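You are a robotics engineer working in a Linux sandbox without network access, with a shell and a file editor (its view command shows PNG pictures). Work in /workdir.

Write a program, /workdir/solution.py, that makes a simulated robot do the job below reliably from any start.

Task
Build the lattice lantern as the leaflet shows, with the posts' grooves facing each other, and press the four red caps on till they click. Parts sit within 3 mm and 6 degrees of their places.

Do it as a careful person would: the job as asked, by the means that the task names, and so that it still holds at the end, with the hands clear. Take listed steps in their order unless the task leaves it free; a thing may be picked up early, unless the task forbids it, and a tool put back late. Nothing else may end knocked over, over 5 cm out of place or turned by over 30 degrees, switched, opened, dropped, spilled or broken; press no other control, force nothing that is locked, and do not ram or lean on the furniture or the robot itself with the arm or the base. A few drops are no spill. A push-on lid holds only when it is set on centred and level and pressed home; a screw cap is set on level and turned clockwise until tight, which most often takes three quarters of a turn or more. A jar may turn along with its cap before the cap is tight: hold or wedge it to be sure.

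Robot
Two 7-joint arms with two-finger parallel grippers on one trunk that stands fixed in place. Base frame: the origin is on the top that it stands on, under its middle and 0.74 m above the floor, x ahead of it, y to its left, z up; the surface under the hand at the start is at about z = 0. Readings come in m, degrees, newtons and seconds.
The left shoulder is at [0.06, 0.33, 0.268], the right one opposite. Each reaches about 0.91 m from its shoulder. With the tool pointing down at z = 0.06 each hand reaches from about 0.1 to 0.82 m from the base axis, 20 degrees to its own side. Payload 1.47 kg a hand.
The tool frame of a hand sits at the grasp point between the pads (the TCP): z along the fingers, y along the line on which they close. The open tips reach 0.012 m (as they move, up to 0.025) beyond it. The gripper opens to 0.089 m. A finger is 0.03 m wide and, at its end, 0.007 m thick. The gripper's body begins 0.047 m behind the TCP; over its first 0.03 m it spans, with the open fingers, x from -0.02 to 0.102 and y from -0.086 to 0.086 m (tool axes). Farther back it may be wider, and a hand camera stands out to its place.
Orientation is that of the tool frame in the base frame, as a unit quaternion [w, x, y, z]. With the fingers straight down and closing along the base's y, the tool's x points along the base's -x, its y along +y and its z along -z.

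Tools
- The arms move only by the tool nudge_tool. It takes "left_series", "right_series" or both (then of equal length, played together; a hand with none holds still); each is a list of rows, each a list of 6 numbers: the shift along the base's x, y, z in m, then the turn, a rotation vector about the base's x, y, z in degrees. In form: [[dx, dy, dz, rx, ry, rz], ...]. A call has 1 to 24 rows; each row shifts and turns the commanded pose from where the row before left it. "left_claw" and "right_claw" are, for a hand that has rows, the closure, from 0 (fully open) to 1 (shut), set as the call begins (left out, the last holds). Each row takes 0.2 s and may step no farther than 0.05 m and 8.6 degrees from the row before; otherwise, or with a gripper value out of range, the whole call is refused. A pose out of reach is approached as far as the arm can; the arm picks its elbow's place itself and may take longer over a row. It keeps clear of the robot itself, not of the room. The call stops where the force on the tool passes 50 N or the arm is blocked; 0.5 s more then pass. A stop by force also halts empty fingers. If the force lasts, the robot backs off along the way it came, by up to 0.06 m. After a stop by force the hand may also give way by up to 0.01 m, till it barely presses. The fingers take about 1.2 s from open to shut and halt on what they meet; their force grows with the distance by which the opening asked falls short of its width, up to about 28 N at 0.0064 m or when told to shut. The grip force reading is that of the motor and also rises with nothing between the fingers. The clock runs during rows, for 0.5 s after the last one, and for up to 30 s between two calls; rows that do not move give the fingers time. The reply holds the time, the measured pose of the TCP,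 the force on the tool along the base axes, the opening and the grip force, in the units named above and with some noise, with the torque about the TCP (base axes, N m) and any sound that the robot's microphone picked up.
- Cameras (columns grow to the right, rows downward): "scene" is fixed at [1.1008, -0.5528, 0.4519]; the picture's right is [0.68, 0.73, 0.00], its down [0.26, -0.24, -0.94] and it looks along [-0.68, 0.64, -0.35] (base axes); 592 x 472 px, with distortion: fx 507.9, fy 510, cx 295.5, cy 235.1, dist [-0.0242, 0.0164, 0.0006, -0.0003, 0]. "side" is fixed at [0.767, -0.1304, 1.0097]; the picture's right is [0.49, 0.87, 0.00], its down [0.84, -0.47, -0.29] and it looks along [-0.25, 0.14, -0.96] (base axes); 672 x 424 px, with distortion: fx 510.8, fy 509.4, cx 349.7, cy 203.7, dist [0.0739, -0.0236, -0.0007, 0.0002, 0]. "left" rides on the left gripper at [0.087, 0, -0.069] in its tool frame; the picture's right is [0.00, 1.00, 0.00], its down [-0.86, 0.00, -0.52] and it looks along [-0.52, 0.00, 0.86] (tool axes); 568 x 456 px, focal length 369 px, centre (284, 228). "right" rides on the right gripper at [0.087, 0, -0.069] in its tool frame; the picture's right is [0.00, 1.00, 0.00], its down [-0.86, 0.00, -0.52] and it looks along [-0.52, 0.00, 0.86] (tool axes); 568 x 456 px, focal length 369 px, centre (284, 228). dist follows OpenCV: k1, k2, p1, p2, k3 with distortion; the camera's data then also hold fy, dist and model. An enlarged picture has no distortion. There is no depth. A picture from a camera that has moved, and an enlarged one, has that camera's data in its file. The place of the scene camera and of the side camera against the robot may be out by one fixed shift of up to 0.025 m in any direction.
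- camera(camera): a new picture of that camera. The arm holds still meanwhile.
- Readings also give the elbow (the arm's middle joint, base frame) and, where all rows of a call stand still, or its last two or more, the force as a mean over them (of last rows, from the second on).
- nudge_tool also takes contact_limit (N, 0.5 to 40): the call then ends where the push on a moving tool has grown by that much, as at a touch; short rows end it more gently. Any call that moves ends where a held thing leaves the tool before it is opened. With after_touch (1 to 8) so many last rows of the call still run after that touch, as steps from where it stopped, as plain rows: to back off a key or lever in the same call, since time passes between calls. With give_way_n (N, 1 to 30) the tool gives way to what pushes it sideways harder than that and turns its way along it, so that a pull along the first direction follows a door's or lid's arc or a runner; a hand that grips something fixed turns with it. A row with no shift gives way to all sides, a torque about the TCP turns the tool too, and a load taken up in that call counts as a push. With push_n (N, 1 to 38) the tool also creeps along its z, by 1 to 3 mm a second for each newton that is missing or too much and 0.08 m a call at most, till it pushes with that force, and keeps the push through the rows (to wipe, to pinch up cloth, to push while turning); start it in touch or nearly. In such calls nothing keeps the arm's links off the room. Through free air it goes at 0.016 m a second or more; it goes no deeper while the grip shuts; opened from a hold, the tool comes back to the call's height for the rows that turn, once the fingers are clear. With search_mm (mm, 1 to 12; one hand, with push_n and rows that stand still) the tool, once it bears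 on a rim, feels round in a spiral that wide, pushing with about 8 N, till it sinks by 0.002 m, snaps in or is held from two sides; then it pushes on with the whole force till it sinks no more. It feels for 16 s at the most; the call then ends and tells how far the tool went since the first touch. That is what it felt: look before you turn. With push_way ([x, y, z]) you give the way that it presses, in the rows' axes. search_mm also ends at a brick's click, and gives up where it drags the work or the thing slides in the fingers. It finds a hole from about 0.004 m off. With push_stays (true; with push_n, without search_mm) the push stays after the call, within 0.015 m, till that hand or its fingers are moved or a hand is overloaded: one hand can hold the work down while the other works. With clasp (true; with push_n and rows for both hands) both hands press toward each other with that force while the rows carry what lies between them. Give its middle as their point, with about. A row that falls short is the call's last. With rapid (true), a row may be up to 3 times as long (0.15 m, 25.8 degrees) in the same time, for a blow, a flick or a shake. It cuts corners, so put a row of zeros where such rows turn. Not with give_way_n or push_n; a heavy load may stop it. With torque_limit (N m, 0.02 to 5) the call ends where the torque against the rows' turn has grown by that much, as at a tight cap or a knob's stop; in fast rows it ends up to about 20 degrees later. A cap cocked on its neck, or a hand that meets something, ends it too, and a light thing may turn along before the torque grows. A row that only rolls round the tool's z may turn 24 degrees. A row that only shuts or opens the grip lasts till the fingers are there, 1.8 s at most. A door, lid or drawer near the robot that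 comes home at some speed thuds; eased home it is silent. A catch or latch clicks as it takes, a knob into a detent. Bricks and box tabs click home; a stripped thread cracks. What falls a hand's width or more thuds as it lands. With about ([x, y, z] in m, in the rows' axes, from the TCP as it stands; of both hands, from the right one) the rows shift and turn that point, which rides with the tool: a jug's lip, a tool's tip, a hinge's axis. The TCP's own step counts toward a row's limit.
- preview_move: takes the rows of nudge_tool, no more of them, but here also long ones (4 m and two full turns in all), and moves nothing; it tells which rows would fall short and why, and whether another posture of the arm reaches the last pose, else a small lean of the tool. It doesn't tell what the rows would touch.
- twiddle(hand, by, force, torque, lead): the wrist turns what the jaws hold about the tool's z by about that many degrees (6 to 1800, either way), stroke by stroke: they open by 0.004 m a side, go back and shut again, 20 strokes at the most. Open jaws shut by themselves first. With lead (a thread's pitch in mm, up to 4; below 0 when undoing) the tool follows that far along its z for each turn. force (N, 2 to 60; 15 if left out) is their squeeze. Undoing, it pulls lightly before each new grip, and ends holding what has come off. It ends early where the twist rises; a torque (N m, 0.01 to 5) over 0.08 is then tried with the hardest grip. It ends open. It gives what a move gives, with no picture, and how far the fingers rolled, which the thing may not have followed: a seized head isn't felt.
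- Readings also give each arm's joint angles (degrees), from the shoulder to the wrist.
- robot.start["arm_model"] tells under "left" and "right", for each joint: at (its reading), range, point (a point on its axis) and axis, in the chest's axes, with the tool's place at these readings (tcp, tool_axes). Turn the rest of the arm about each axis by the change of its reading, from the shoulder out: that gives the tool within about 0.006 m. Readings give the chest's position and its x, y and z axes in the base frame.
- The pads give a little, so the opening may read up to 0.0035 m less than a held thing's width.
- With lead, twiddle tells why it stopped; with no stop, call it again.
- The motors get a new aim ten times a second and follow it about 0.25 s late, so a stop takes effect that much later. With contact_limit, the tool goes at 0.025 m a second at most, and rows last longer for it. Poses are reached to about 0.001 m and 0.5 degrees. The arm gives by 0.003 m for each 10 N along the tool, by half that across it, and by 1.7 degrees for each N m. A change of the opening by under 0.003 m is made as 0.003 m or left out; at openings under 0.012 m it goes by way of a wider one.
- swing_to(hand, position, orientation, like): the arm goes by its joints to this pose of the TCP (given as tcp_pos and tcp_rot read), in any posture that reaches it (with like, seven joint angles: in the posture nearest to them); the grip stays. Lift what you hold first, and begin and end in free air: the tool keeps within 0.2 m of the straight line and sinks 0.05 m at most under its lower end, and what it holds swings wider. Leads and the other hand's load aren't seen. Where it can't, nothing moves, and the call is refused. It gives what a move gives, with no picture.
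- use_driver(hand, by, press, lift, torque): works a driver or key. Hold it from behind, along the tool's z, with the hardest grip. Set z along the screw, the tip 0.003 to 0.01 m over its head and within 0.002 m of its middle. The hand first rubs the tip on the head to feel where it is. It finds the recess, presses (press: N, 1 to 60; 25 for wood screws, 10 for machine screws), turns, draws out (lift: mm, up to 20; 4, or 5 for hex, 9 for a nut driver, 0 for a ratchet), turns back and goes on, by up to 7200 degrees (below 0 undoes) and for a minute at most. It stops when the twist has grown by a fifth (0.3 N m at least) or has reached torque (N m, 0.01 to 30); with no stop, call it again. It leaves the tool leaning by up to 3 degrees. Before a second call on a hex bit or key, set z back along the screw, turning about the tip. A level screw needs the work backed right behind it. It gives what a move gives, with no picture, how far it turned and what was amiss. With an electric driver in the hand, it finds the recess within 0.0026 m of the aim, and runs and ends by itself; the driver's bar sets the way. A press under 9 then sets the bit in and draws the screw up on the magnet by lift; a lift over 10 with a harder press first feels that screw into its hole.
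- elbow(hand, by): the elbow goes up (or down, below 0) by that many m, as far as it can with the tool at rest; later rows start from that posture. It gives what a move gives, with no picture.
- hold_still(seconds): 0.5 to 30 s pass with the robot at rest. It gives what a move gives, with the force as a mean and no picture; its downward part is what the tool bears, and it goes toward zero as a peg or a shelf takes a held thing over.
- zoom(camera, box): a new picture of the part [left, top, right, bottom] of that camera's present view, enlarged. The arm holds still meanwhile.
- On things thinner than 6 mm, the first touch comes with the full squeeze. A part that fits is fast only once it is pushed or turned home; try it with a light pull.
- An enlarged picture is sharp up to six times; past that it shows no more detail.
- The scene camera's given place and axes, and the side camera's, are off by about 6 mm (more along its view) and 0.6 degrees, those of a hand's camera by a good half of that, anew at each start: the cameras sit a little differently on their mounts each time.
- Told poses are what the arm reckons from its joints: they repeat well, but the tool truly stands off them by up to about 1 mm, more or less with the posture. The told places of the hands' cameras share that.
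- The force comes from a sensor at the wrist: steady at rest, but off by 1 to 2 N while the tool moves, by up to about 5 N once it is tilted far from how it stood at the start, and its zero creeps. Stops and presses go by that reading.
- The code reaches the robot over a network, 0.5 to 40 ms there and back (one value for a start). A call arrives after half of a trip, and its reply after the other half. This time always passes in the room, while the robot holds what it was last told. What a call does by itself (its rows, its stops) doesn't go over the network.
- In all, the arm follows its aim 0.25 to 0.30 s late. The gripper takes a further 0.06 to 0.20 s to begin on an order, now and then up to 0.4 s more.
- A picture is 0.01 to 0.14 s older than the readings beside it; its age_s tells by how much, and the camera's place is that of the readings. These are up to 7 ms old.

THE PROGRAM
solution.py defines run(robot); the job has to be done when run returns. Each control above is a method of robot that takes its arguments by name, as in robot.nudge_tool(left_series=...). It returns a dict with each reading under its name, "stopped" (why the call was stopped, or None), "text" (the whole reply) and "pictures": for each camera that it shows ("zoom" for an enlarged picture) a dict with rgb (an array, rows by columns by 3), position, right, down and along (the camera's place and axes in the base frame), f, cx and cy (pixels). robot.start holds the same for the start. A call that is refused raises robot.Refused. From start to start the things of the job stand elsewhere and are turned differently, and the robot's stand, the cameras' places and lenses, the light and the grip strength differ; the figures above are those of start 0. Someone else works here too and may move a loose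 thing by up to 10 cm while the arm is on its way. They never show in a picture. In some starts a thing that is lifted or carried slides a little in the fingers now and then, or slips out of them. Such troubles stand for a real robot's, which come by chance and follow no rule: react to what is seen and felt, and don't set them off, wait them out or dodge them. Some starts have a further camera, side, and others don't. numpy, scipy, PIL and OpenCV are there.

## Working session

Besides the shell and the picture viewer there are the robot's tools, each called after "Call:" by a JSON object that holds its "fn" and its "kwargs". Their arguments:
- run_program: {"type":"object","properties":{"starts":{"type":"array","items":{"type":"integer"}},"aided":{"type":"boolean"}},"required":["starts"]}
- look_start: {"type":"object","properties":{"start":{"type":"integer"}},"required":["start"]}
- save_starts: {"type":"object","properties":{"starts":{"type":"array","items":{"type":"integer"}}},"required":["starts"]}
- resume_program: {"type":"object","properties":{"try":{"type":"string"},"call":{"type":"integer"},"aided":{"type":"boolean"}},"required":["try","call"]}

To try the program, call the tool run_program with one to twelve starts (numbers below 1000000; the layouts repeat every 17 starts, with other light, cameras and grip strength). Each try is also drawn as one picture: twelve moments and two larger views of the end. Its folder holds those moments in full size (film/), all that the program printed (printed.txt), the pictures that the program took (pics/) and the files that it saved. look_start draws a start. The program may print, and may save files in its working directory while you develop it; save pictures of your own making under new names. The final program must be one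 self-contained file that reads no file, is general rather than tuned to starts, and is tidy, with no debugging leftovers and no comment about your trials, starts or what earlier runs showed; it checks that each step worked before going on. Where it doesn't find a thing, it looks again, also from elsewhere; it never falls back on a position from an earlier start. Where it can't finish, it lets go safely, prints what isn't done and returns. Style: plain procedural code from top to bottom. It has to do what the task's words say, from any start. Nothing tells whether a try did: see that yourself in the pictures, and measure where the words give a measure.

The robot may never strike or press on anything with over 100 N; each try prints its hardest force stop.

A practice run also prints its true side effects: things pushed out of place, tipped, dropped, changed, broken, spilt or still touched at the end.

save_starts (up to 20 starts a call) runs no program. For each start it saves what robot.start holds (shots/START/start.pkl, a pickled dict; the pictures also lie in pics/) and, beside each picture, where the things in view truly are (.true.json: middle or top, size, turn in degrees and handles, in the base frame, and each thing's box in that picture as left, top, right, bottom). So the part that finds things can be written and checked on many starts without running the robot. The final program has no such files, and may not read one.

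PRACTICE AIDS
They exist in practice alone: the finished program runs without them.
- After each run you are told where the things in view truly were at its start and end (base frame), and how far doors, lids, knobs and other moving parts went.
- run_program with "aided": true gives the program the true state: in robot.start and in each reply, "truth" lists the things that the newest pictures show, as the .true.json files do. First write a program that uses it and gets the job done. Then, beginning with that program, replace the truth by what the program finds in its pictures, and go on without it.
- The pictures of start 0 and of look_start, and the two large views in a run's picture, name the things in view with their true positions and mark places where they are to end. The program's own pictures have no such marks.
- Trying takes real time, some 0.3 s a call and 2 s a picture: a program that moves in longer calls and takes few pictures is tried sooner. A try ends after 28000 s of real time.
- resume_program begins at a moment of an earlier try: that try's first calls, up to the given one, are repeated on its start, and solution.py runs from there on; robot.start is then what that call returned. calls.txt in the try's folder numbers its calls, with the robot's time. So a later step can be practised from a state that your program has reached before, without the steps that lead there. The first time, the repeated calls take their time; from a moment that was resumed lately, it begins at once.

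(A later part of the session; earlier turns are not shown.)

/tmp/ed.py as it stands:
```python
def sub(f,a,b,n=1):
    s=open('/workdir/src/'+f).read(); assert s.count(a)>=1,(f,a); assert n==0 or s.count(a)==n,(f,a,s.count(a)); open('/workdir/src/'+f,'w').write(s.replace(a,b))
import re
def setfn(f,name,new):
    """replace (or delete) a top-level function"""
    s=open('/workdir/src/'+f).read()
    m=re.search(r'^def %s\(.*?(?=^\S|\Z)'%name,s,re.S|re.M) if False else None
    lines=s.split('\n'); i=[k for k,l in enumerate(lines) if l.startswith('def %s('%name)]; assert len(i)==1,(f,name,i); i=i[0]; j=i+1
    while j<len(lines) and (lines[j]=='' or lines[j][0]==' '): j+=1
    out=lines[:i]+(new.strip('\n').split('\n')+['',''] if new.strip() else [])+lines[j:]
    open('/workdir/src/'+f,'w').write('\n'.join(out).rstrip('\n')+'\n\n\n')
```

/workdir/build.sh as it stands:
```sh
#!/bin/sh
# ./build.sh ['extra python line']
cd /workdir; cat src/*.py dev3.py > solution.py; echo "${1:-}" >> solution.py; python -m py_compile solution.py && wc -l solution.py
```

```bash
cd /workdir && cat src/70_steps.py src/80_run.py dev3.py; cat logv.py simplan.py; ls /tmp/ed.py
```

```text
# ---------------------------------------------------------------- taking and fitting a part

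def push_on(hand):
    """The force on the tool at rest."""
    nudge(hand, [[0] * 6] * 2)
    return np.array(NOW[hand + "_contact_force"])


def advance(hand, pose, limit, speed=0.025):
    """Moves to a pose, but stops at a push of limit newtons. Returns how far short of the pose the tool ends."""
    start = tool(hand)
    slide(hand, pose, speed, contact_limit=limit)
    return (pose - tool(hand))[:3, 3] @ unit((pose - start)[:3, 3])


def withdraw(hand, distance=BACK):
    """Draws the hand back along its fingers."""
    slide(hand, tool(hand) @ shift(z=-distance), 0.06)


def lift(hand, height):
    """Raises the hand by up to this much, as far as the arm reaches."""
    for rise in np.arange(height, 0.005, -0.02):
        joints, spare = solve_arm(hand, shift(z=rise) @ tool(hand), joints_now(hand))
        if spare[0] > -2 and arm_room(hand, joints)[0] > 0.005:
            return slide(hand, shift(z=rise) @ tool(hand), 0.06)


def fetch(way):
    """Takes a part in the way planned."""
    hand, part = way["hand"], way["part"]
    arm, kind, planned = ARMS[hand], part["kind"], part["pose"]
    dbg("FETCH", kind, hand, "seat", way["seat"], "cost", way["cost"], "hold", mmdeg(way["hold"]), "open", way["opening"])  #DBG
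    take_turn(hand)
    open_to(hand, FULL_OPENING)
    with shunning(hand, planned @ way["grab"]):
        travel(hand, planned @ way["grab"] @ shift(z=-BACK), way["joints"])
        measure_part(hand, part)
    grab = part["pose"] @ way["grab"]
    map_room(hand, part)
    distance, angle = apart(kind, planned, part["pose"])
    if (distance > 0.012 or angle > 12 or box_room(grab, swept_hand(way["opening"])) < 0.001
            or floor_room(grab, hand_boxes(way["width"])) < 0.0003):
        raise Setback(f"the {kind} lies otherwise than it seemed")
    glide(hand, grab @ shift(z=-BACK))
    open_to(hand, way["opening"])
    try:
        with shunning(hand, grab):
            close_in(hand, part, grab, way["width"])
    except Setback:
        open_to(hand, way["opening"])
        slide(hand, grab @ shift(z=-BACK), 0.06)
        raise
    arm.update(held=part, hold=way["hold"], width=way["width"], seat=way["seat"], tries=0)
    lift(hand, 0.05 + np.ptp(carry(part["pose"], SHAPES[kind]["corners"])[:, 2]))


def close_in(hand, part, grab, width):
    """Brings the open fingers round a part, after a last look at it, and shuts them."""
    kind = part["kind"]
    glide(hand, grab @ shift(z=-0.045))
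    view = snap(hand, around(kind, part["pose"], 0.006))
    motion, support, _ = fit([view], [(kind, part["pose"])], standing(part), (1.5, 1.5, 0.5, 0.5, 0.5, 2))
    dbg("last look", apart(kind, part["pose"], motion @ part["pose"])[0] * 1000, support)  #DBG
    if support < 0.3 or apart(kind, part["pose"], motion @ part["pose"])[0] > 0.003:
        raise Setback(f"the {kind} has moved")
    if advance(hand, grab @ shift(z=-0.004), 5) > 0.002 or advance(hand, grab, 5, 0.008) > 0.002:
        raise Setback(f"the fingers met something beside the {kind}")
    nudge(hand, [[0] * 6], **{hand + "_claw": 1.0})
    dbg("gripped", NOW[hand + "_width"], "off", step_to(hand, grab) * [1e3, 1e3, 1e3, 1, 1, 1], NOW[hand + "_contact_force"])  #DBG
    if abs(NOW[hand + "_width"] - width) > 0.0035:
        raise Setback(f"the fingers did not close on the {kind} as they should")


def let_go(hand):
    """Opens the fingers as far as there is room for and draws them back."""
    arm = ARMS[hand]
    arm["held"]["pose"] = tool(hand) @ arm["hold"]
    widths = [min(arm["width"] + play, FULL_OPENING) for play in (0.024, 0.014, RELEASE)]
    open_to(hand, next((width for width in widths if box_room(tool(hand), swept_hand(width)) > 0.002), widths[-1]))
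    arm["held"] = None
    withdraw(hand)


def feel_in(hand, kind, goal):
    """Lowers the held part into its seat's mouth, trying a little to each side where it lands on the rim."""
    arm, depth = ARMS[hand], STEPS[kind]["depth"]
    arm["tries"] += 1
    for x, y in TRIALS[(arm["tries"] - 1) % len(TRIALS)]:
        aim = shift(*goal[:3, :3] @ [x, y, 0] * STEPS[kind]["play"]) @ goal @ inv(arm["hold"])
        for above in (0.008, 0.004, 0.002):
            if advance(hand, shift(z=depth + above) @ aim, 4, 0.025 if above > 0.005 else 0.01) > 0.0025:
                raise Setback(f"the {kind} met something above its seat")
        free = push_on(hand)
        off = step_to(hand, shift(z=depth + 0.002) @ aim) * [1e3, 1e3, 1e3, 1, 1, 1]  #DBG
        short = advance(hand, shift(z=depth - 0.006) @ aim, 3, 0.003)
        dbg("feel", (x, y), "off", off, "sunk", 6 - short * 1000, "force", push_on(hand) - free, (np.array(NOW[hand + "_moment"]) * 100))  #DBG
        if short < 0.003:
            return aim, free
        slide(hand, shift(z=0.006) @ tool(hand), 0.03)
    raise Setback(f"the {kind} did not go in")


def push_home(hand, kind, aim, free, rise):
    """Lowers a part that has entered its seat until it is home, or as far as the fingers may go."""
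    end = shift(z=rise if rise else -0.0015) @ aim
    while tool(hand)[2, 3] > end[2, 3] + 0.007:
        if advance(hand, shift(z=max(tool(hand)[2, 3] - end[2, 3] - 0.03, 0.004)) @ end, 8) > 0.0015:
            break
    for limit in (5, 15, 30):
        short = advance(hand, end, limit, 0.005)
        push = push_on(hand)[2] - free[2]
        dbg("push", limit, "short", short * 1000, "force", np.array(NOW[hand + "_contact_force"]) - free)  #DBG
        if short < 0.0026:
            break
    nudge(hand, [[0, 0, max(push, 0) / STIFFNESS, 0, 0, 0]])


def press(part, home):
    """Presses a part down from above with shut fingers. Returns the hand, and how far above its seat the part ends."""
    kind, goal = part["kind"], loose("base")[0]["pose"] @ home
    top = [0, dict(cup=0.0226, frame=0.055).get(kind, 0), SHAPES[kind]["corners"][:, 2].max()]
    poses = np.array([shift(*carry(part["pose"], top)) @ pointing(heading(goal) + yaw) @ shift(z=-finger_tip(0))
                      for yaw in range(0, 360, 30)])
    ways = []
    for hand in HANDS:
        map_room(hand, part, parked=True)
        costs, (_, drawn, _) = access(hand, poses, 0.02)
        ways += [dict(hand=hand, pose=pose, joints=joints, cost=cost + np.abs(joints - joints_now(hand)).max() / 200)
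                 for pose, joints, cost in zip(poses, drawn, costs) if box_room(pose, swept_hand(0)) > 0.003]
    way = min(ways, key=cost_of, default=dict(cost=np.inf))
    if way["cost"] == np.inf:
        raise Setback(f"the {kind} cannot be pressed")
    hand, pose = way["hand"], way["pose"]
    take_turn(hand)
    open_to(hand, 0)
    with shunning(hand, pose):
        travel(hand, pose @ shift(z=-BACK), way["joints"])
    for back in (0.025, 0.008):
        advance(hand, pose @ shift(z=-back), 5)
    advance(hand, pose @ shift(z=0.03), 40 if kind == "cap" else 20, 0.006)
    proud = tool(hand)[2, 3] - finger_tip(0) - carry(goal, top)[2]
    dbg("pressed", kind, hand, "by", (pose[2, 3] - tool(hand)[2, 3]) * 1000, "proud", proud * 1000, push_on(hand), NOW["clicks"])  #DBG
    slide(hand, pose @ shift(z=-BACK), 0.06)
    return hand, proud


def settle(hand, part, seat, home):
    """Checks a part in its seat, and presses it home if it is not."""
    kind = part["kind"]
    aside, proud, angle = measure_fit(hand, part, home)
    for _ in range(2):
        if aside > 0.005 or angle > 12 or (proud < 0.002 and (NOW["clicks"] or kind != "cap")):
            break
        hand, proud = press(part, home)
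        aside, _, angle = measure_fit(hand, part, home)
    if aside > 0.003 or proud > 0.002 or angle > 5:
        part["misfit"] = True
        raise Setback(f"the {kind} does not sit right")
    part.update(seat=seat, home=home)


def deliver(hand):
    """Builds the held part in, or lays it down where it can be taken better."""
    arm = ARMS[hand]
    part, kind = arm["held"], arm["held"]["kind"]
    take_turn(hand)
    ways = seating(hand, kind, arm["hold"], arm["width"]) if arm["seat"] is not None and arm["tries"] < 5 else {}
    if not ways:
        return lay_down(hand)
    seat = arm["seat"] if arm["seat"] in ways else min(ways, key=lambda number: ways[number]["cost"])
    way, hover = ways[seat], shift(z=STEPS[kind]["depth"] + HOVER)
    dbg("DELIVER", kind, "seat", seat, "rise", way["rise"], "q", way["joints"].round())  #DBG
    with shunning(hand, way["goal"] @ inv(arm["hold"])):
        travel(hand, hover @ way["goal"] @ inv(arm["hold"]), way["joints"])
        goal, home = measure_seat(hand, kind, way["goal"])
        glide(hand, hover @ goal @ inv(arm["hold"]))
        if not measure_hold(hand, goal[:3, 3] + [0, 0, STEPS[kind]["depth"]]):
            arm["tries"] += 2
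            raise Setback(f"the {kind} is not seen in the hand")
    NOW["clicks"] = 0
    try:
        push_home(hand, kind, *feel_in(hand, kind, goal), way["rise"])
    except Setback:
        lift(hand, HOVER)
        raise
    let_go(hand)
    settle(hand, part, seat, home)


def lay_down(hand):
    """Lays the held part on a free spot of the mat."""
    arm, way = ARMS[hand], stopover(hand)
    if way is None:
        raise Setback("there is no free spot")
    part = arm["held"]
    dbg("LAY DOWN", mmdeg(way["goal"]), way["rise"])  #DBG
    map_room(hand)
    with shunning(hand, way["goal"] @ inv(arm["hold"])):
        travel(hand, shift(z=0.025 + HOVER) @ way["goal"] @ inv(arm["hold"]), way["joints"])
    measure_hold(hand, way["goal"][:3, 3])
    pose = shift(z=way["rise"]) @ way["goal"] @ inv(arm["hold"])
    advance(hand, shift(z=0.005) @ pose, 5)
    advance(hand, pose, 3, 0.005)
    let_go(hand)
    part["pose"] = way["goal"]


# ---------------------------------------------------------------- the job

def holder():
    """The hand that holds a part, or None. A part that has left the fingers is looked for."""
    for hand, arm in ARMS.items():
        if arm["held"]:
            push_on(hand)
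            if NOW[hand + "_width"] > max(arm["width"] / 3, 0.003):
                return hand
            part, arm["held"] = arm["held"], None
            PARTS[:] = [known for known in PARTS if known is not part]
            raise Lost(f"the {part['kind']} has left the fingers")
    return None


def look_again(kind, variant):
    """Surveys the work area anew, and finds the lantern and the loose parts in it."""
    views = survey(variant)
    if not measure_lantern(views):
        base = loose("base")[0]["pose"]
        for found in find(views, "base", 1, standing(*built()), ROOM["mat"], MAT_HALF):
            for part in built():
                part["pose"] = like("frame", found, base) @ inv(base) @ part["pose"]
    take_stock(views, [*STEPS], [(kind, goals[0]) for goals in free_seats(kind).values()])


def work_on(kind):
    """Does the next thing that brings a part of this kind nearer to its seat."""
    hand = holder()
    if hand:
        return deliver(hand)
    if not loose(kind):
        raise Lost(f"no {kind} is seen")
    for part, (seat, goals) in product(loose(kind), free_seats(kind).items()):
        distance, angle = apart(kind, goals[0], part["pose"])
        if distance < 0.006 and angle < 10 and "misfit" not in part:
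            home = inv(loose("base")[0]["pose"]) @ like(kind, goals[0], part["pose"])
            part.update(pose=like(kind, part["pose"], goals[0]), misfit=True)
            return settle(press(part, home)[0], part, seat, home)
    way = choose(kind)
    if way is None:
        raise Lost(f"no {kind} can be gripped where it lies")
    fetch(way)


def build(kind):
    """Fits all parts of one kind. Returns whether it could."""
    lost, surveys = False, 0
    for _ in range(12 + 6 * COUNTS[kind]):
        if not free_seats(kind):
            break
        try:
            if lost:
                look_again(kind, surveys)
                lost, surveys = False, surveys + 1
            work_on(kind)
        except Setback as setback:
            print(f"Trying again: {setback}.")
            dbg("SETBACK", setback)  #DBG
            lost = isinstance(setback, Lost)
    return not free_seats(kind)


def run(robot):
    get_ready(robot)
    for kind in STEPS:
        if not build(kind):
            print("not done", kind)
            break
    for hand in HANDS:
        park(hand)



# ================= development only
import pickle, time as _time, traceback as _tb
np.set_printoptions(precision=1,suppress=True,linewidth=220)
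NOW['calls']=0; FITS=[]; CALLS=[]; EVENTS=[]
def mmdeg(T):
    x=untwist(T); return '(%.1f %.1f %.1f|%.2f %.2f %.2f)'%(*(x[:3]*1e3),*np.degrees(x[3:]))
def dbg(*a):
    if a[0]=='SETBACK': NOW['setbacks']=NOW.get('setbacks',0)+1
    with open('dbg.txt','a') as f: print('[%d %.0fs]'%(NOW['calls'],NOW.get('time_s',0)),*[round(float(x),4) if isinstance(x,(float,np.floating)) else x for x in a],file=f)
_KIND={'oak lantern base':'base','red candle cup':'cup','battery candle':'candle','grooved walnut post':'post','lattice panel':'panel','maple rail':'rail','oak top frame':'frame'}
def versus(kind,poses):
    out=''
    for p in poses:
        m=carry(p,SHAPES[kind]['middle']); ts=[t for t in NOW.get('truth',[]) if _KIND.get(t['name'])==kind and 'centre' in t]
        if ts:
            t=min(ts,key=lambda t:norm(m-t['centre'])); out+=' vs truth %s yaw %.1f'%(((m-t['centre'])*1e3).round(1).tolist(),(heading(p)-t.get('yaw',0)+45)%90-45)
    return out
_call=call
def call(name,**k):
    NOW['calls']+=1
    try: r=_call(name,**k)
    except Exception as e:
        dbg('REFUSED',name,e); NOW['calls']-=1; raise
    CALLS.append((NOW['calls'],name,k,{a:b for a,b in r.items() if a not in('pictures','arm_model')}))
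    if 'truth' in r: NOW['truth']=r['truth']
    if r.get('stopped') and 'as much as was asked' not in r['stopped']: dbg('STOPPED',name,r['stopped'])
    for a in r:
        if 'sound' in a or 'heard' in a: dbg('SOUND',a,r[a])
    if name in('nudge_tool','swing_to') and 'left_joint angles' in r and 'left' in ARMS and 'tree' in ROOM:
        lf=[p for p in PARTS if p['kind']=='leaflet']
        if lf:
            d=norm(carry(lf[0]['pose'],SHAPES['leaflet']['skin'])[:,None]-arm_balls('left',joints_now('left'))[0][None],axis=2).min()-BALL
            if d<0.006: dbg('NEAR LEAFLET',d,joints_now('left'))
    return r
_fit=fit
def _slim(v): return {a:b for a,b in v.items() if a in('pose','f','centre','camera','hands','tool','width','held','call')}
def fit(views,items,others,spread,pivot=None,**k):
    r=_fit(views,items,others,spread,pivot,**k)
    FITS.append(dict(at=NOW['calls'],who=_tb.extract_stack(limit=2)[0].name,views=[_slim(v) for v in views],items=items,others=others,spread=spread,pivot=pivot,result=r)); return r
import copy as _copy
SNAPS={}; MAXSET=8; RESUME=None
_holder=holder
def holder():
    SNAPS[NOW['calls']]=_copy.deepcopy((PARTS,{h:{k:v for k,v in a.items() if k!='lens'} for h,a in ARMS.items()},{k:v for k,v in ROOM.items() if k not in('tree','cloud','scene')}))
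    dbg('-- checkpoint')
    if NOW.get('setbacks',0)>MAXSET: raise RuntimeError('too many setbacks')
    return _holder()
_get_ready=get_ready
def get_ready(robot):
    global RESUME
    if robot.start['time_s']<0.5: return _get_ready(robot)
    def _t(r): return min(abs(float(l.split()[1])-robot.start['time_s']) for l in open('/workdir/runs/%s/calls.txt'%r[0]) if l.split()[0]==str(r[1]))
    RESUME=min(RESUME,key=_t); dbg('resume',RESUME,_t(RESUME))
    L=pickle.load(open('/workdir/runs/%s/log.pkl'%RESUME[0],'rb')); P,A,R=L['snaps'][RESUME[1]]; old='tones' not in L; R.setdefault('doubted',[])
    if old:
        st=pickle.load(open('/workdir/shots/%s/start.pkl'%RESUME[0].split('start')[1],'rb')); L['scene']=dict(to_view(st['pictures']['scene']),error=np.eye(4)); L['tones']={h:A[h]['mat tone'] for h in A}; L['tones']['scene']=mat_tone([L['scene']['image']]); [a.setdefault('tries',0) for a in A.values()]; [L['arms'][h].update(lens=to_view(st['pictures'][h])) for h in A]
    TONES.update(L['tones']); ROOM['scene']=L['scene']
    PARTS[:]=P; ARMS.update({h:dict(A[h],lens=L['arms'][h]['lens']) for h in A}); ROOM.update(R); NOW.update(robot.start,robot=robot,clicks=0,calls=RESUME[1]); make_shapes(); make_grips(); nudge('left',[[0]*6])
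    if old: place_scene_camera()
    HOOK()
def HOOK(): pass
def dump():
    pickle.dump(dict(fits=FITS,calls=CALLS,arms=ARMS,parts=PARTS,mat=ROOM.get('mat'),snaps=SNAPS,tones=TONES,scene=ROOM.get('scene'),survey=NOW.get('dbg survey')),open('log.pkl','wb'))
_run=run
def run(robot):
    t=_time.time()
    try: _run(robot)
    except Exception: print(_tb.format_exc())
    dump(); print('real',round(_time.time()-t),'cpu',round(_time.process_time()),'calls',NOW['calls'],'sim',NOW.get('time_s'))
exec(open('/workdir/off.py').read())
def dbg(*a): print(*a)
def mmdeg(T):
    x=untwist(T); return '(%.1f %.1f %.1f|%.2f %.2f %.2f)'%(*(x[:3]*1e3),*np.degrees(x[3:]))
def open_log(run):
    global LOG,RUN
    RUN=run if '/' in run else sorted(glob.glob('/workdir/runs/%s*'%run))[-1]
    LOG=pickle.load(open(RUN+'/log.pkl','rb')); ARMS.update(LOG['arms']); TONES.update(LOG.get('tones') or {h:ARMS[h]['mat tone'] for h in HANDS}); ROOM['mat']=LOG['mat']; _V.clear(); return LOG
_V={}
def picfile(n):
    fs=sorted(glob.glob(RUN+'/pics/*.png'),key=lambda f:int(f.split('/')[-1].split('_')[0])); fs=[f for f in fs if not f.split('/')[-1].startswith('000')]
    pics=[c[0] for c in LOG['calls'] if c[1] in('camera','zoom')]
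    return fs[pics.index(n)+len(fs)-len(pics)]
def full(v):
    v=dict(v); v['image']=np.float32(cv2.imread(picfile(v['call']))[...,::-1])
    v.setdefault('camera',v.get('hand'))
    if v['camera']=='scene':
        v['clear']=np.ones(v['image'].shape[:2],np.float32)
        for T,w in v['hands']:
            for c in carry(T,box_corners(hand_boxes(w))): blank_out(v,c)
        return v
    a=ARMS[v['camera']]; keep=a['mount']; a['mount']=inv(v['tool'])@v['pose']; mount_view(v); a['mount']=keep
    return v
def calls(a=0,b=10**9):
    for n,name,k,r in LOG['calls']:
        if a<=n<=b:
            h=k.get('hand') or k.get('camera') or ('left' if 'left_series' in k else 'right')
            s=''
            if name=='nudge_tool':
                R=np.array(k[h+'_series']); s='%d rows sum %s'%(len(R),np.r_[R.sum(0)[:3]*1e3,R.sum(0)[3:]].round(1).tolist())+''.join(' %s=%s'%(x,np.round(y,3)) for x,y in k.items() if 'series' not in x)
            if name=='swing_to': s='like %s'%np.round(k['like']).astype(int).tolist()
            if h+'_tcp_pos' in r: s+=' -> %s F%s M%s w%.1f'%((np.array(r[h+'_tcp_pos'])*1e3).round(1).tolist(),r[h+'_contact_force'],r[h+'_moment'],r[h+'_width']*1e3)+(' q%s'%np.round(r[h+'_joint angles']).astype(int).tolist() if name=='swing_to' else '')
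            print(n,name[:5],h[0],s,(r.get('stopped') or '')[-60:])
def fits_at(n,who=None): return [f for f in LOG['fits'] if f['at']==n and (who is None or f['who']==who)]
def show(f,s=1,crop=None,moved=True):
    items=[(k,(f['result'][0] if moved else np.eye(4))@p) for k,p in f['items']]
    return [draw(full(v),items,f['others']+v['held'],s=s,crop=crop) for v in f['views']]
def restore(n):
    import copy
    P,A,R=copy.deepcopy(LOG['snaps'][n]); PARTS[:]=P; [ARMS[h].update(A[h]) for h in A]; ROOM.update(R); ROOM['scene']=LOG.get('scene')
    for c in LOG['calls']:
        if c[0]<=n: NOW.update(c[3])
    if 'grips' not in SHAPES['cup']: make_grips()
def versus(*a): return ''
# offline: plan the whole build on a logged survey
exec(open('/workdir/logv.py').read())
def dbg(*a): pass
make_grips()
def load(run):
    open_log(run); V=[full(v) for v in LOG['survey']]
    st=pickle.load(open('/workdir/shots/1/start.pkl','rb'))
    for h in HANDS:
        ARMS[h].update(read_arm(st,h),shunned=[],held=None,calibrated=True)
        NOW[h+'_joint angles']=ARMS[h]['rest']*ARMS[h]['sign']; NOW[h+'_width']=FULL_OPENING
    PARTS[:]=[]; ROOM['unknown up to']=0; take_stock(V,tuple(COUNTS)); return V
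def pitch(T): return round(np.degrees(np.arccos(-T[2,2])))
def simulate():
  for kind in STEPS:
    while free_seats(kind):
        t=time.time()
        if not loose(kind): print(kind,'missing'); break
        w=choose(kind); t=time.time()-t
        if w is None:
            print(kind,'NO PICK',[mmdeg(p['pose']) for p in loose(kind)]); p=loose(kind)[0]; s,g=next(iter(free_seats(kind).items())); p.update(seat=s,pose=g[0]); continue
        h,p=w['hand'],w['part']; g=p['pose']@w['grab']; A=ARMS[h]
        map_room(h,parked=True); NOW[h+'_width']=FULL_OPENING; r0=route(h,A['rest'],w['joints'])
        A.update(held=p,hold=w['hold'],width=w['width']); map_room(h,parked=True); NOW[h+'_width']=w['width']
        t2=time.time(); pl=seating(h,kind,w['hold'],w['width']).get(w['seat']) if w['seat'] is not None else stopover(h); t2=time.time()-t2
        if pl is None: print(kind,'NO PLACE'); s,gg=next(iter(free_seats(kind).items())); p.update(seat=s,pose=gg[0]); A['held']=None; continue
        for up in (0.15,0.12,0.09,0.06):
            j,sp=solve_arm(h,shift(z=up)@g,w['joints'])
            if sp[0]>0: break
        r1=route(h,j[0],pl['joints'])
        print('%s %s seat %s cost %.1f pitch %d>%d open %.0f rise %.0f routes %s %s q%s>%s %.1fs %.1fs'%(kind,h[0],w['seat'],w['cost'],pitch(g),pitch(pl['goal']@inv(w['hold'])),(w['opening']-w['width'])*1e3,pl['rise']*1e3,r0 and len(r0),r1 and len(r1),w['joints'].round().astype(int).tolist(),pl['joints'].round().astype(int).tolist(),t,t2))
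        A['held']=None; p['pose']=squared(kind,pl['goal'])
        if w['seat'] is not None: p['seat']=w['seat']
if __name__=='__main__':
  for r in sys.argv[1:]:
    print('==',r); load(r); simulate()
/tmp/ed.py
```

```bash
cd /workdir && ls runs runs/019_start3 runs/019_start3/film; cat off.py; cat /tmp/ed.py; ./build.sh 'MAXSET=12'
```

```text
runs:
002_start1
003_start1
004_start1
005_start1
006_start1
007_start17
007_start20
007_start21
007_start24
007_start25
007_start27
007_start29
007_start30
008_start1
009_start1
010_start1
010_start13
011_start0
011_start10
011_start12
011_start13
011_start15
011_start4
011_start7
011_start8
012_start1
013_start1
013_start2
013_start3
013_start5
014_start3
015_start3
016_start3
017_start3
018_start3
019_start3

runs/019_start3:
calls.txt
dbg.txt
film
film.png
log.pkl
pics
printed.txt
solution.py

runs/019_start3/film:
00_1149s.png
01_1214s.png
02_1214s.png
03_1290s.png
04_1359s.png
05_1434s.png
06_1434s.png
07_1510s.png
08_1590s.png
09_1674s.png
10_1674s.png
11_1751s.png
# offline helpers: exec the sources, load logs
import glob,pickle,time,sys
for f in sorted(glob.glob('/workdir/src/*.py')): exec(compile(open(f).read(),f,'exec'))
np.set_printoptions(precision=2,suppress=True,linewidth=200)
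make_shapes(); DEBUG=[]
def tool_of(r,h):
    q=r[h+'_tcp_rot']; T=shift(*r[h+'_tcp_pos']); T[:3,:3]=Rotation.from_quat([*q[1:],q[0]]).as_matrix(); return T
def log_views(run):
    out=[]
    for n,k,r in pickle.load(open(run+'/log.pkl','rb')):
        if n in('zoom','camera') and k['camera'] in HANDS:
            h=k['camera']; c=r['pictures']['zoom' if n=='zoom' else h]
            P=shift(*c['position']); P[:3,:3]=Rotation.from_matrix(np.array([c['right'],c['down'],c['along']]).T).as_matrix()
            im=c['rgb'].astype(np.float32); clear=np.ones(im.shape[:2],np.float32)
            out.append(dict(held=[],hand=h,pose=P,told=P.copy(),f=c['f'],centre=np.array([c['cx'],c['cy']])-0.5,image=im,clear=clear,tool=tool_of(r,h),width=r[h+'_width'],truth=r.get('truth'),r=r,zoom=n=='zoom'))
    for h in HANDS:
        t=np.concatenate([tones(v['image'])[::4,::4].reshape(-1,3) for v in out if v['hand']==h] or [np.zeros((1,3))])
        ARMS.setdefault(h,{})['mat tone']=np.median(t[greenish(t)],axis=0)
    return out
def draw(view,items,others=[],s=2,crop=None,col=(0,255,255)):
    im=cv2.resize(view['image'][...,::-1].astype(np.uint8),None,fx=s,fy=s,interpolation=cv2.INTER_CUBIC)
    allp=[]
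    for it in items:
        p,px,nr,ol,_=visible_edges(view,[it],[o for o in others+items if o is not it])
        for q,o in zip(px,ol):
            u=((q+.5)*s-.5); cv2.circle(im,(int(round(u[0]*16)),int(round(u[1]*16))),8,col if o else (255,128,0),-1,cv2.LINE_AA,4)
        allp.append(px)
    if crop and len(np.concatenate(allp)):
        px=np.concatenate(allp); a=np.maximum((px.min(0)-crop)*s,0).astype(int); b=((px.max(0)+crop)*s).astype(int); im=im[a[1]:b[1],a[0]:b[0]]
    return im
from rect import tile
KIND={'oak lantern base':'base','red candle cup':'cup','battery candle':'candle','grooved walnut post':'post','lattice panel':'panel','maple rail':'rail','oak top frame':'frame'}
def truth_items(truth):
    out=[]
    for t in truth:
        k=KIND.get(t['name'])
        if k is None: continue
        out.append((k,shift(*t['centre'])@turn('z',t['yaw']+(0 if k!='post' else 0))@shift(*-SHAPES[k]['middle'])))
    return out
NOM=shift(0.087,0,-0.069)@turn('y',-31.14)@turn('z',90)
def finger_mask(view,mount,grow):
    clear=np.ones(view['image'].shape[:2],np.uint8)
    boxes=hand_boxes(view['width'])[:8]+np.array([[-grow],[grow]])
    for c in box_corners(boxes):
        px=project(dict(view,pose=mount),c)[0]
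        cv2.fillConvexPoly(clear,cv2.convexHull(np.clip(px,-3e4,3e4).astype(np.int32)),0)
    clear[[0,1,-1,-2]]=0; clear[:,[0,1,-1,-2]]=0
    return clear.astype(np.float32)
def remount(view,mount,grow=0.002):
    T=view['told'].copy()@inv(NOM); T[:3,3]=view['tool'][:3,3]; view['T']=T
    view['pose']=T@mount; view['clear']=finger_mask(view,mount,grow)
def calibrate(obs,mount,B):
    def res(x):
        X=mount@twist(x[:6]); Bn=B@twist(np.r_[x[6:]])
        out=[x[:6]/np.r_[[0.006]*3,[0.012]*3]]
        for T,P,Bi,pivot,W in obs:
            out.append(W@untwist(inv(pivot)@P@inv(T@X)@Bn@inv(Bi)@pivot))
        return np.concatenate(out)
    s=least_squares(res,np.zeros(12),x_scale=1e-3)
    cov=inv(s.jac.T@s.jac)
    return mount@twist(s.x[:6]),B@twist(s.x[6:]),s.fun[6:].reshape(-1,6),np.sqrt(np.diag(cov))
def calib_views(W,kind,B):
    mount=NOM
    for rnd in range(2):
        obs=[]; sups=[]
        for v in W:
            remount(v,mount,(0.006,0.002)[rnd])
            pivot=shift(*carry(B,SHAPES[kind]['middle']))
            m,sup,info=fit([v],[(kind,B)],[],([4,4,5,1,1,1],[1,1,1,.3,.3,.3])[rnd],pivot)
            cov=inv(info)*0.3**2+np.diag(np.r_[[0.00015]*3,[0.0005]*3]**2)
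            obs.append((v['T'],v['pose'],m@B,pivot,np.linalg.cholesky(inv(cov)).T)); sups.append(sup); v['own']=m@B
        mount,B,r,sd=calibrate(obs,mount,B)
    for v in W: remount(v,mount)
    return mount,B
def residuals(views,kind,pose,others=[],reach=7):
    """rows: local xyz (mm), outward normal local, offset mm, strength, outline"""
    out=[]
    for v in views:
        pts,px,nr,ol,_=visible_edges(v,[(kind,pose)],others)
        e=edge_evidence(v,[(kind,pose)],others,pose,reach)
        if e is None: continue
        sl,st,off,ol,pix=e; k=(st/(1+(off*pix[:,None]/0.0015)**2)).argmax(1); r=np.arange(len(k))
        out.append(np.c_[carry(inv(pose),pts)*1e3,unit(sl[:,:3]),off[r,k]*pix*1e3,st[r,k],ol])
    return np.concatenate(out)
def sub(f,a,b,n=1):
    s=open('/workdir/src/'+f).read(); assert s.count(a)>=1,(f,a); assert n==0 or s.count(a)==n,(f,a,s.count(a)); open('/workdir/src/'+f,'w').write(s.replace(a,b))
import re
def setfn(f,name,new):
    """replace (or delete) a top-level function"""
    s=open('/workdir/src/'+f).read()
    m=re.search(r'^def %s\(.*?(?=^\S|\Z)'%name,s,re.S|re.M) if False else None
    lines=s.split('\n'); i=[k for k,l in enumerate(lines) if l.startswith('def %s('%name)]; assert len(i)==1,(f,name,i); i=i[0]; j=i+1
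    while j<len(lines) and (lines[j]=='' or lines[j][0]==' '): j+=1
    out=lines[:i]+(new.strip('\n').split('\n')+['',''] if new.strip() else [])+lines[j:]
    open('/workdir/src/'+f,'w').write('\n'.join(out).rstrip('\n')+'\n\n\n')
1899 solution.py
```

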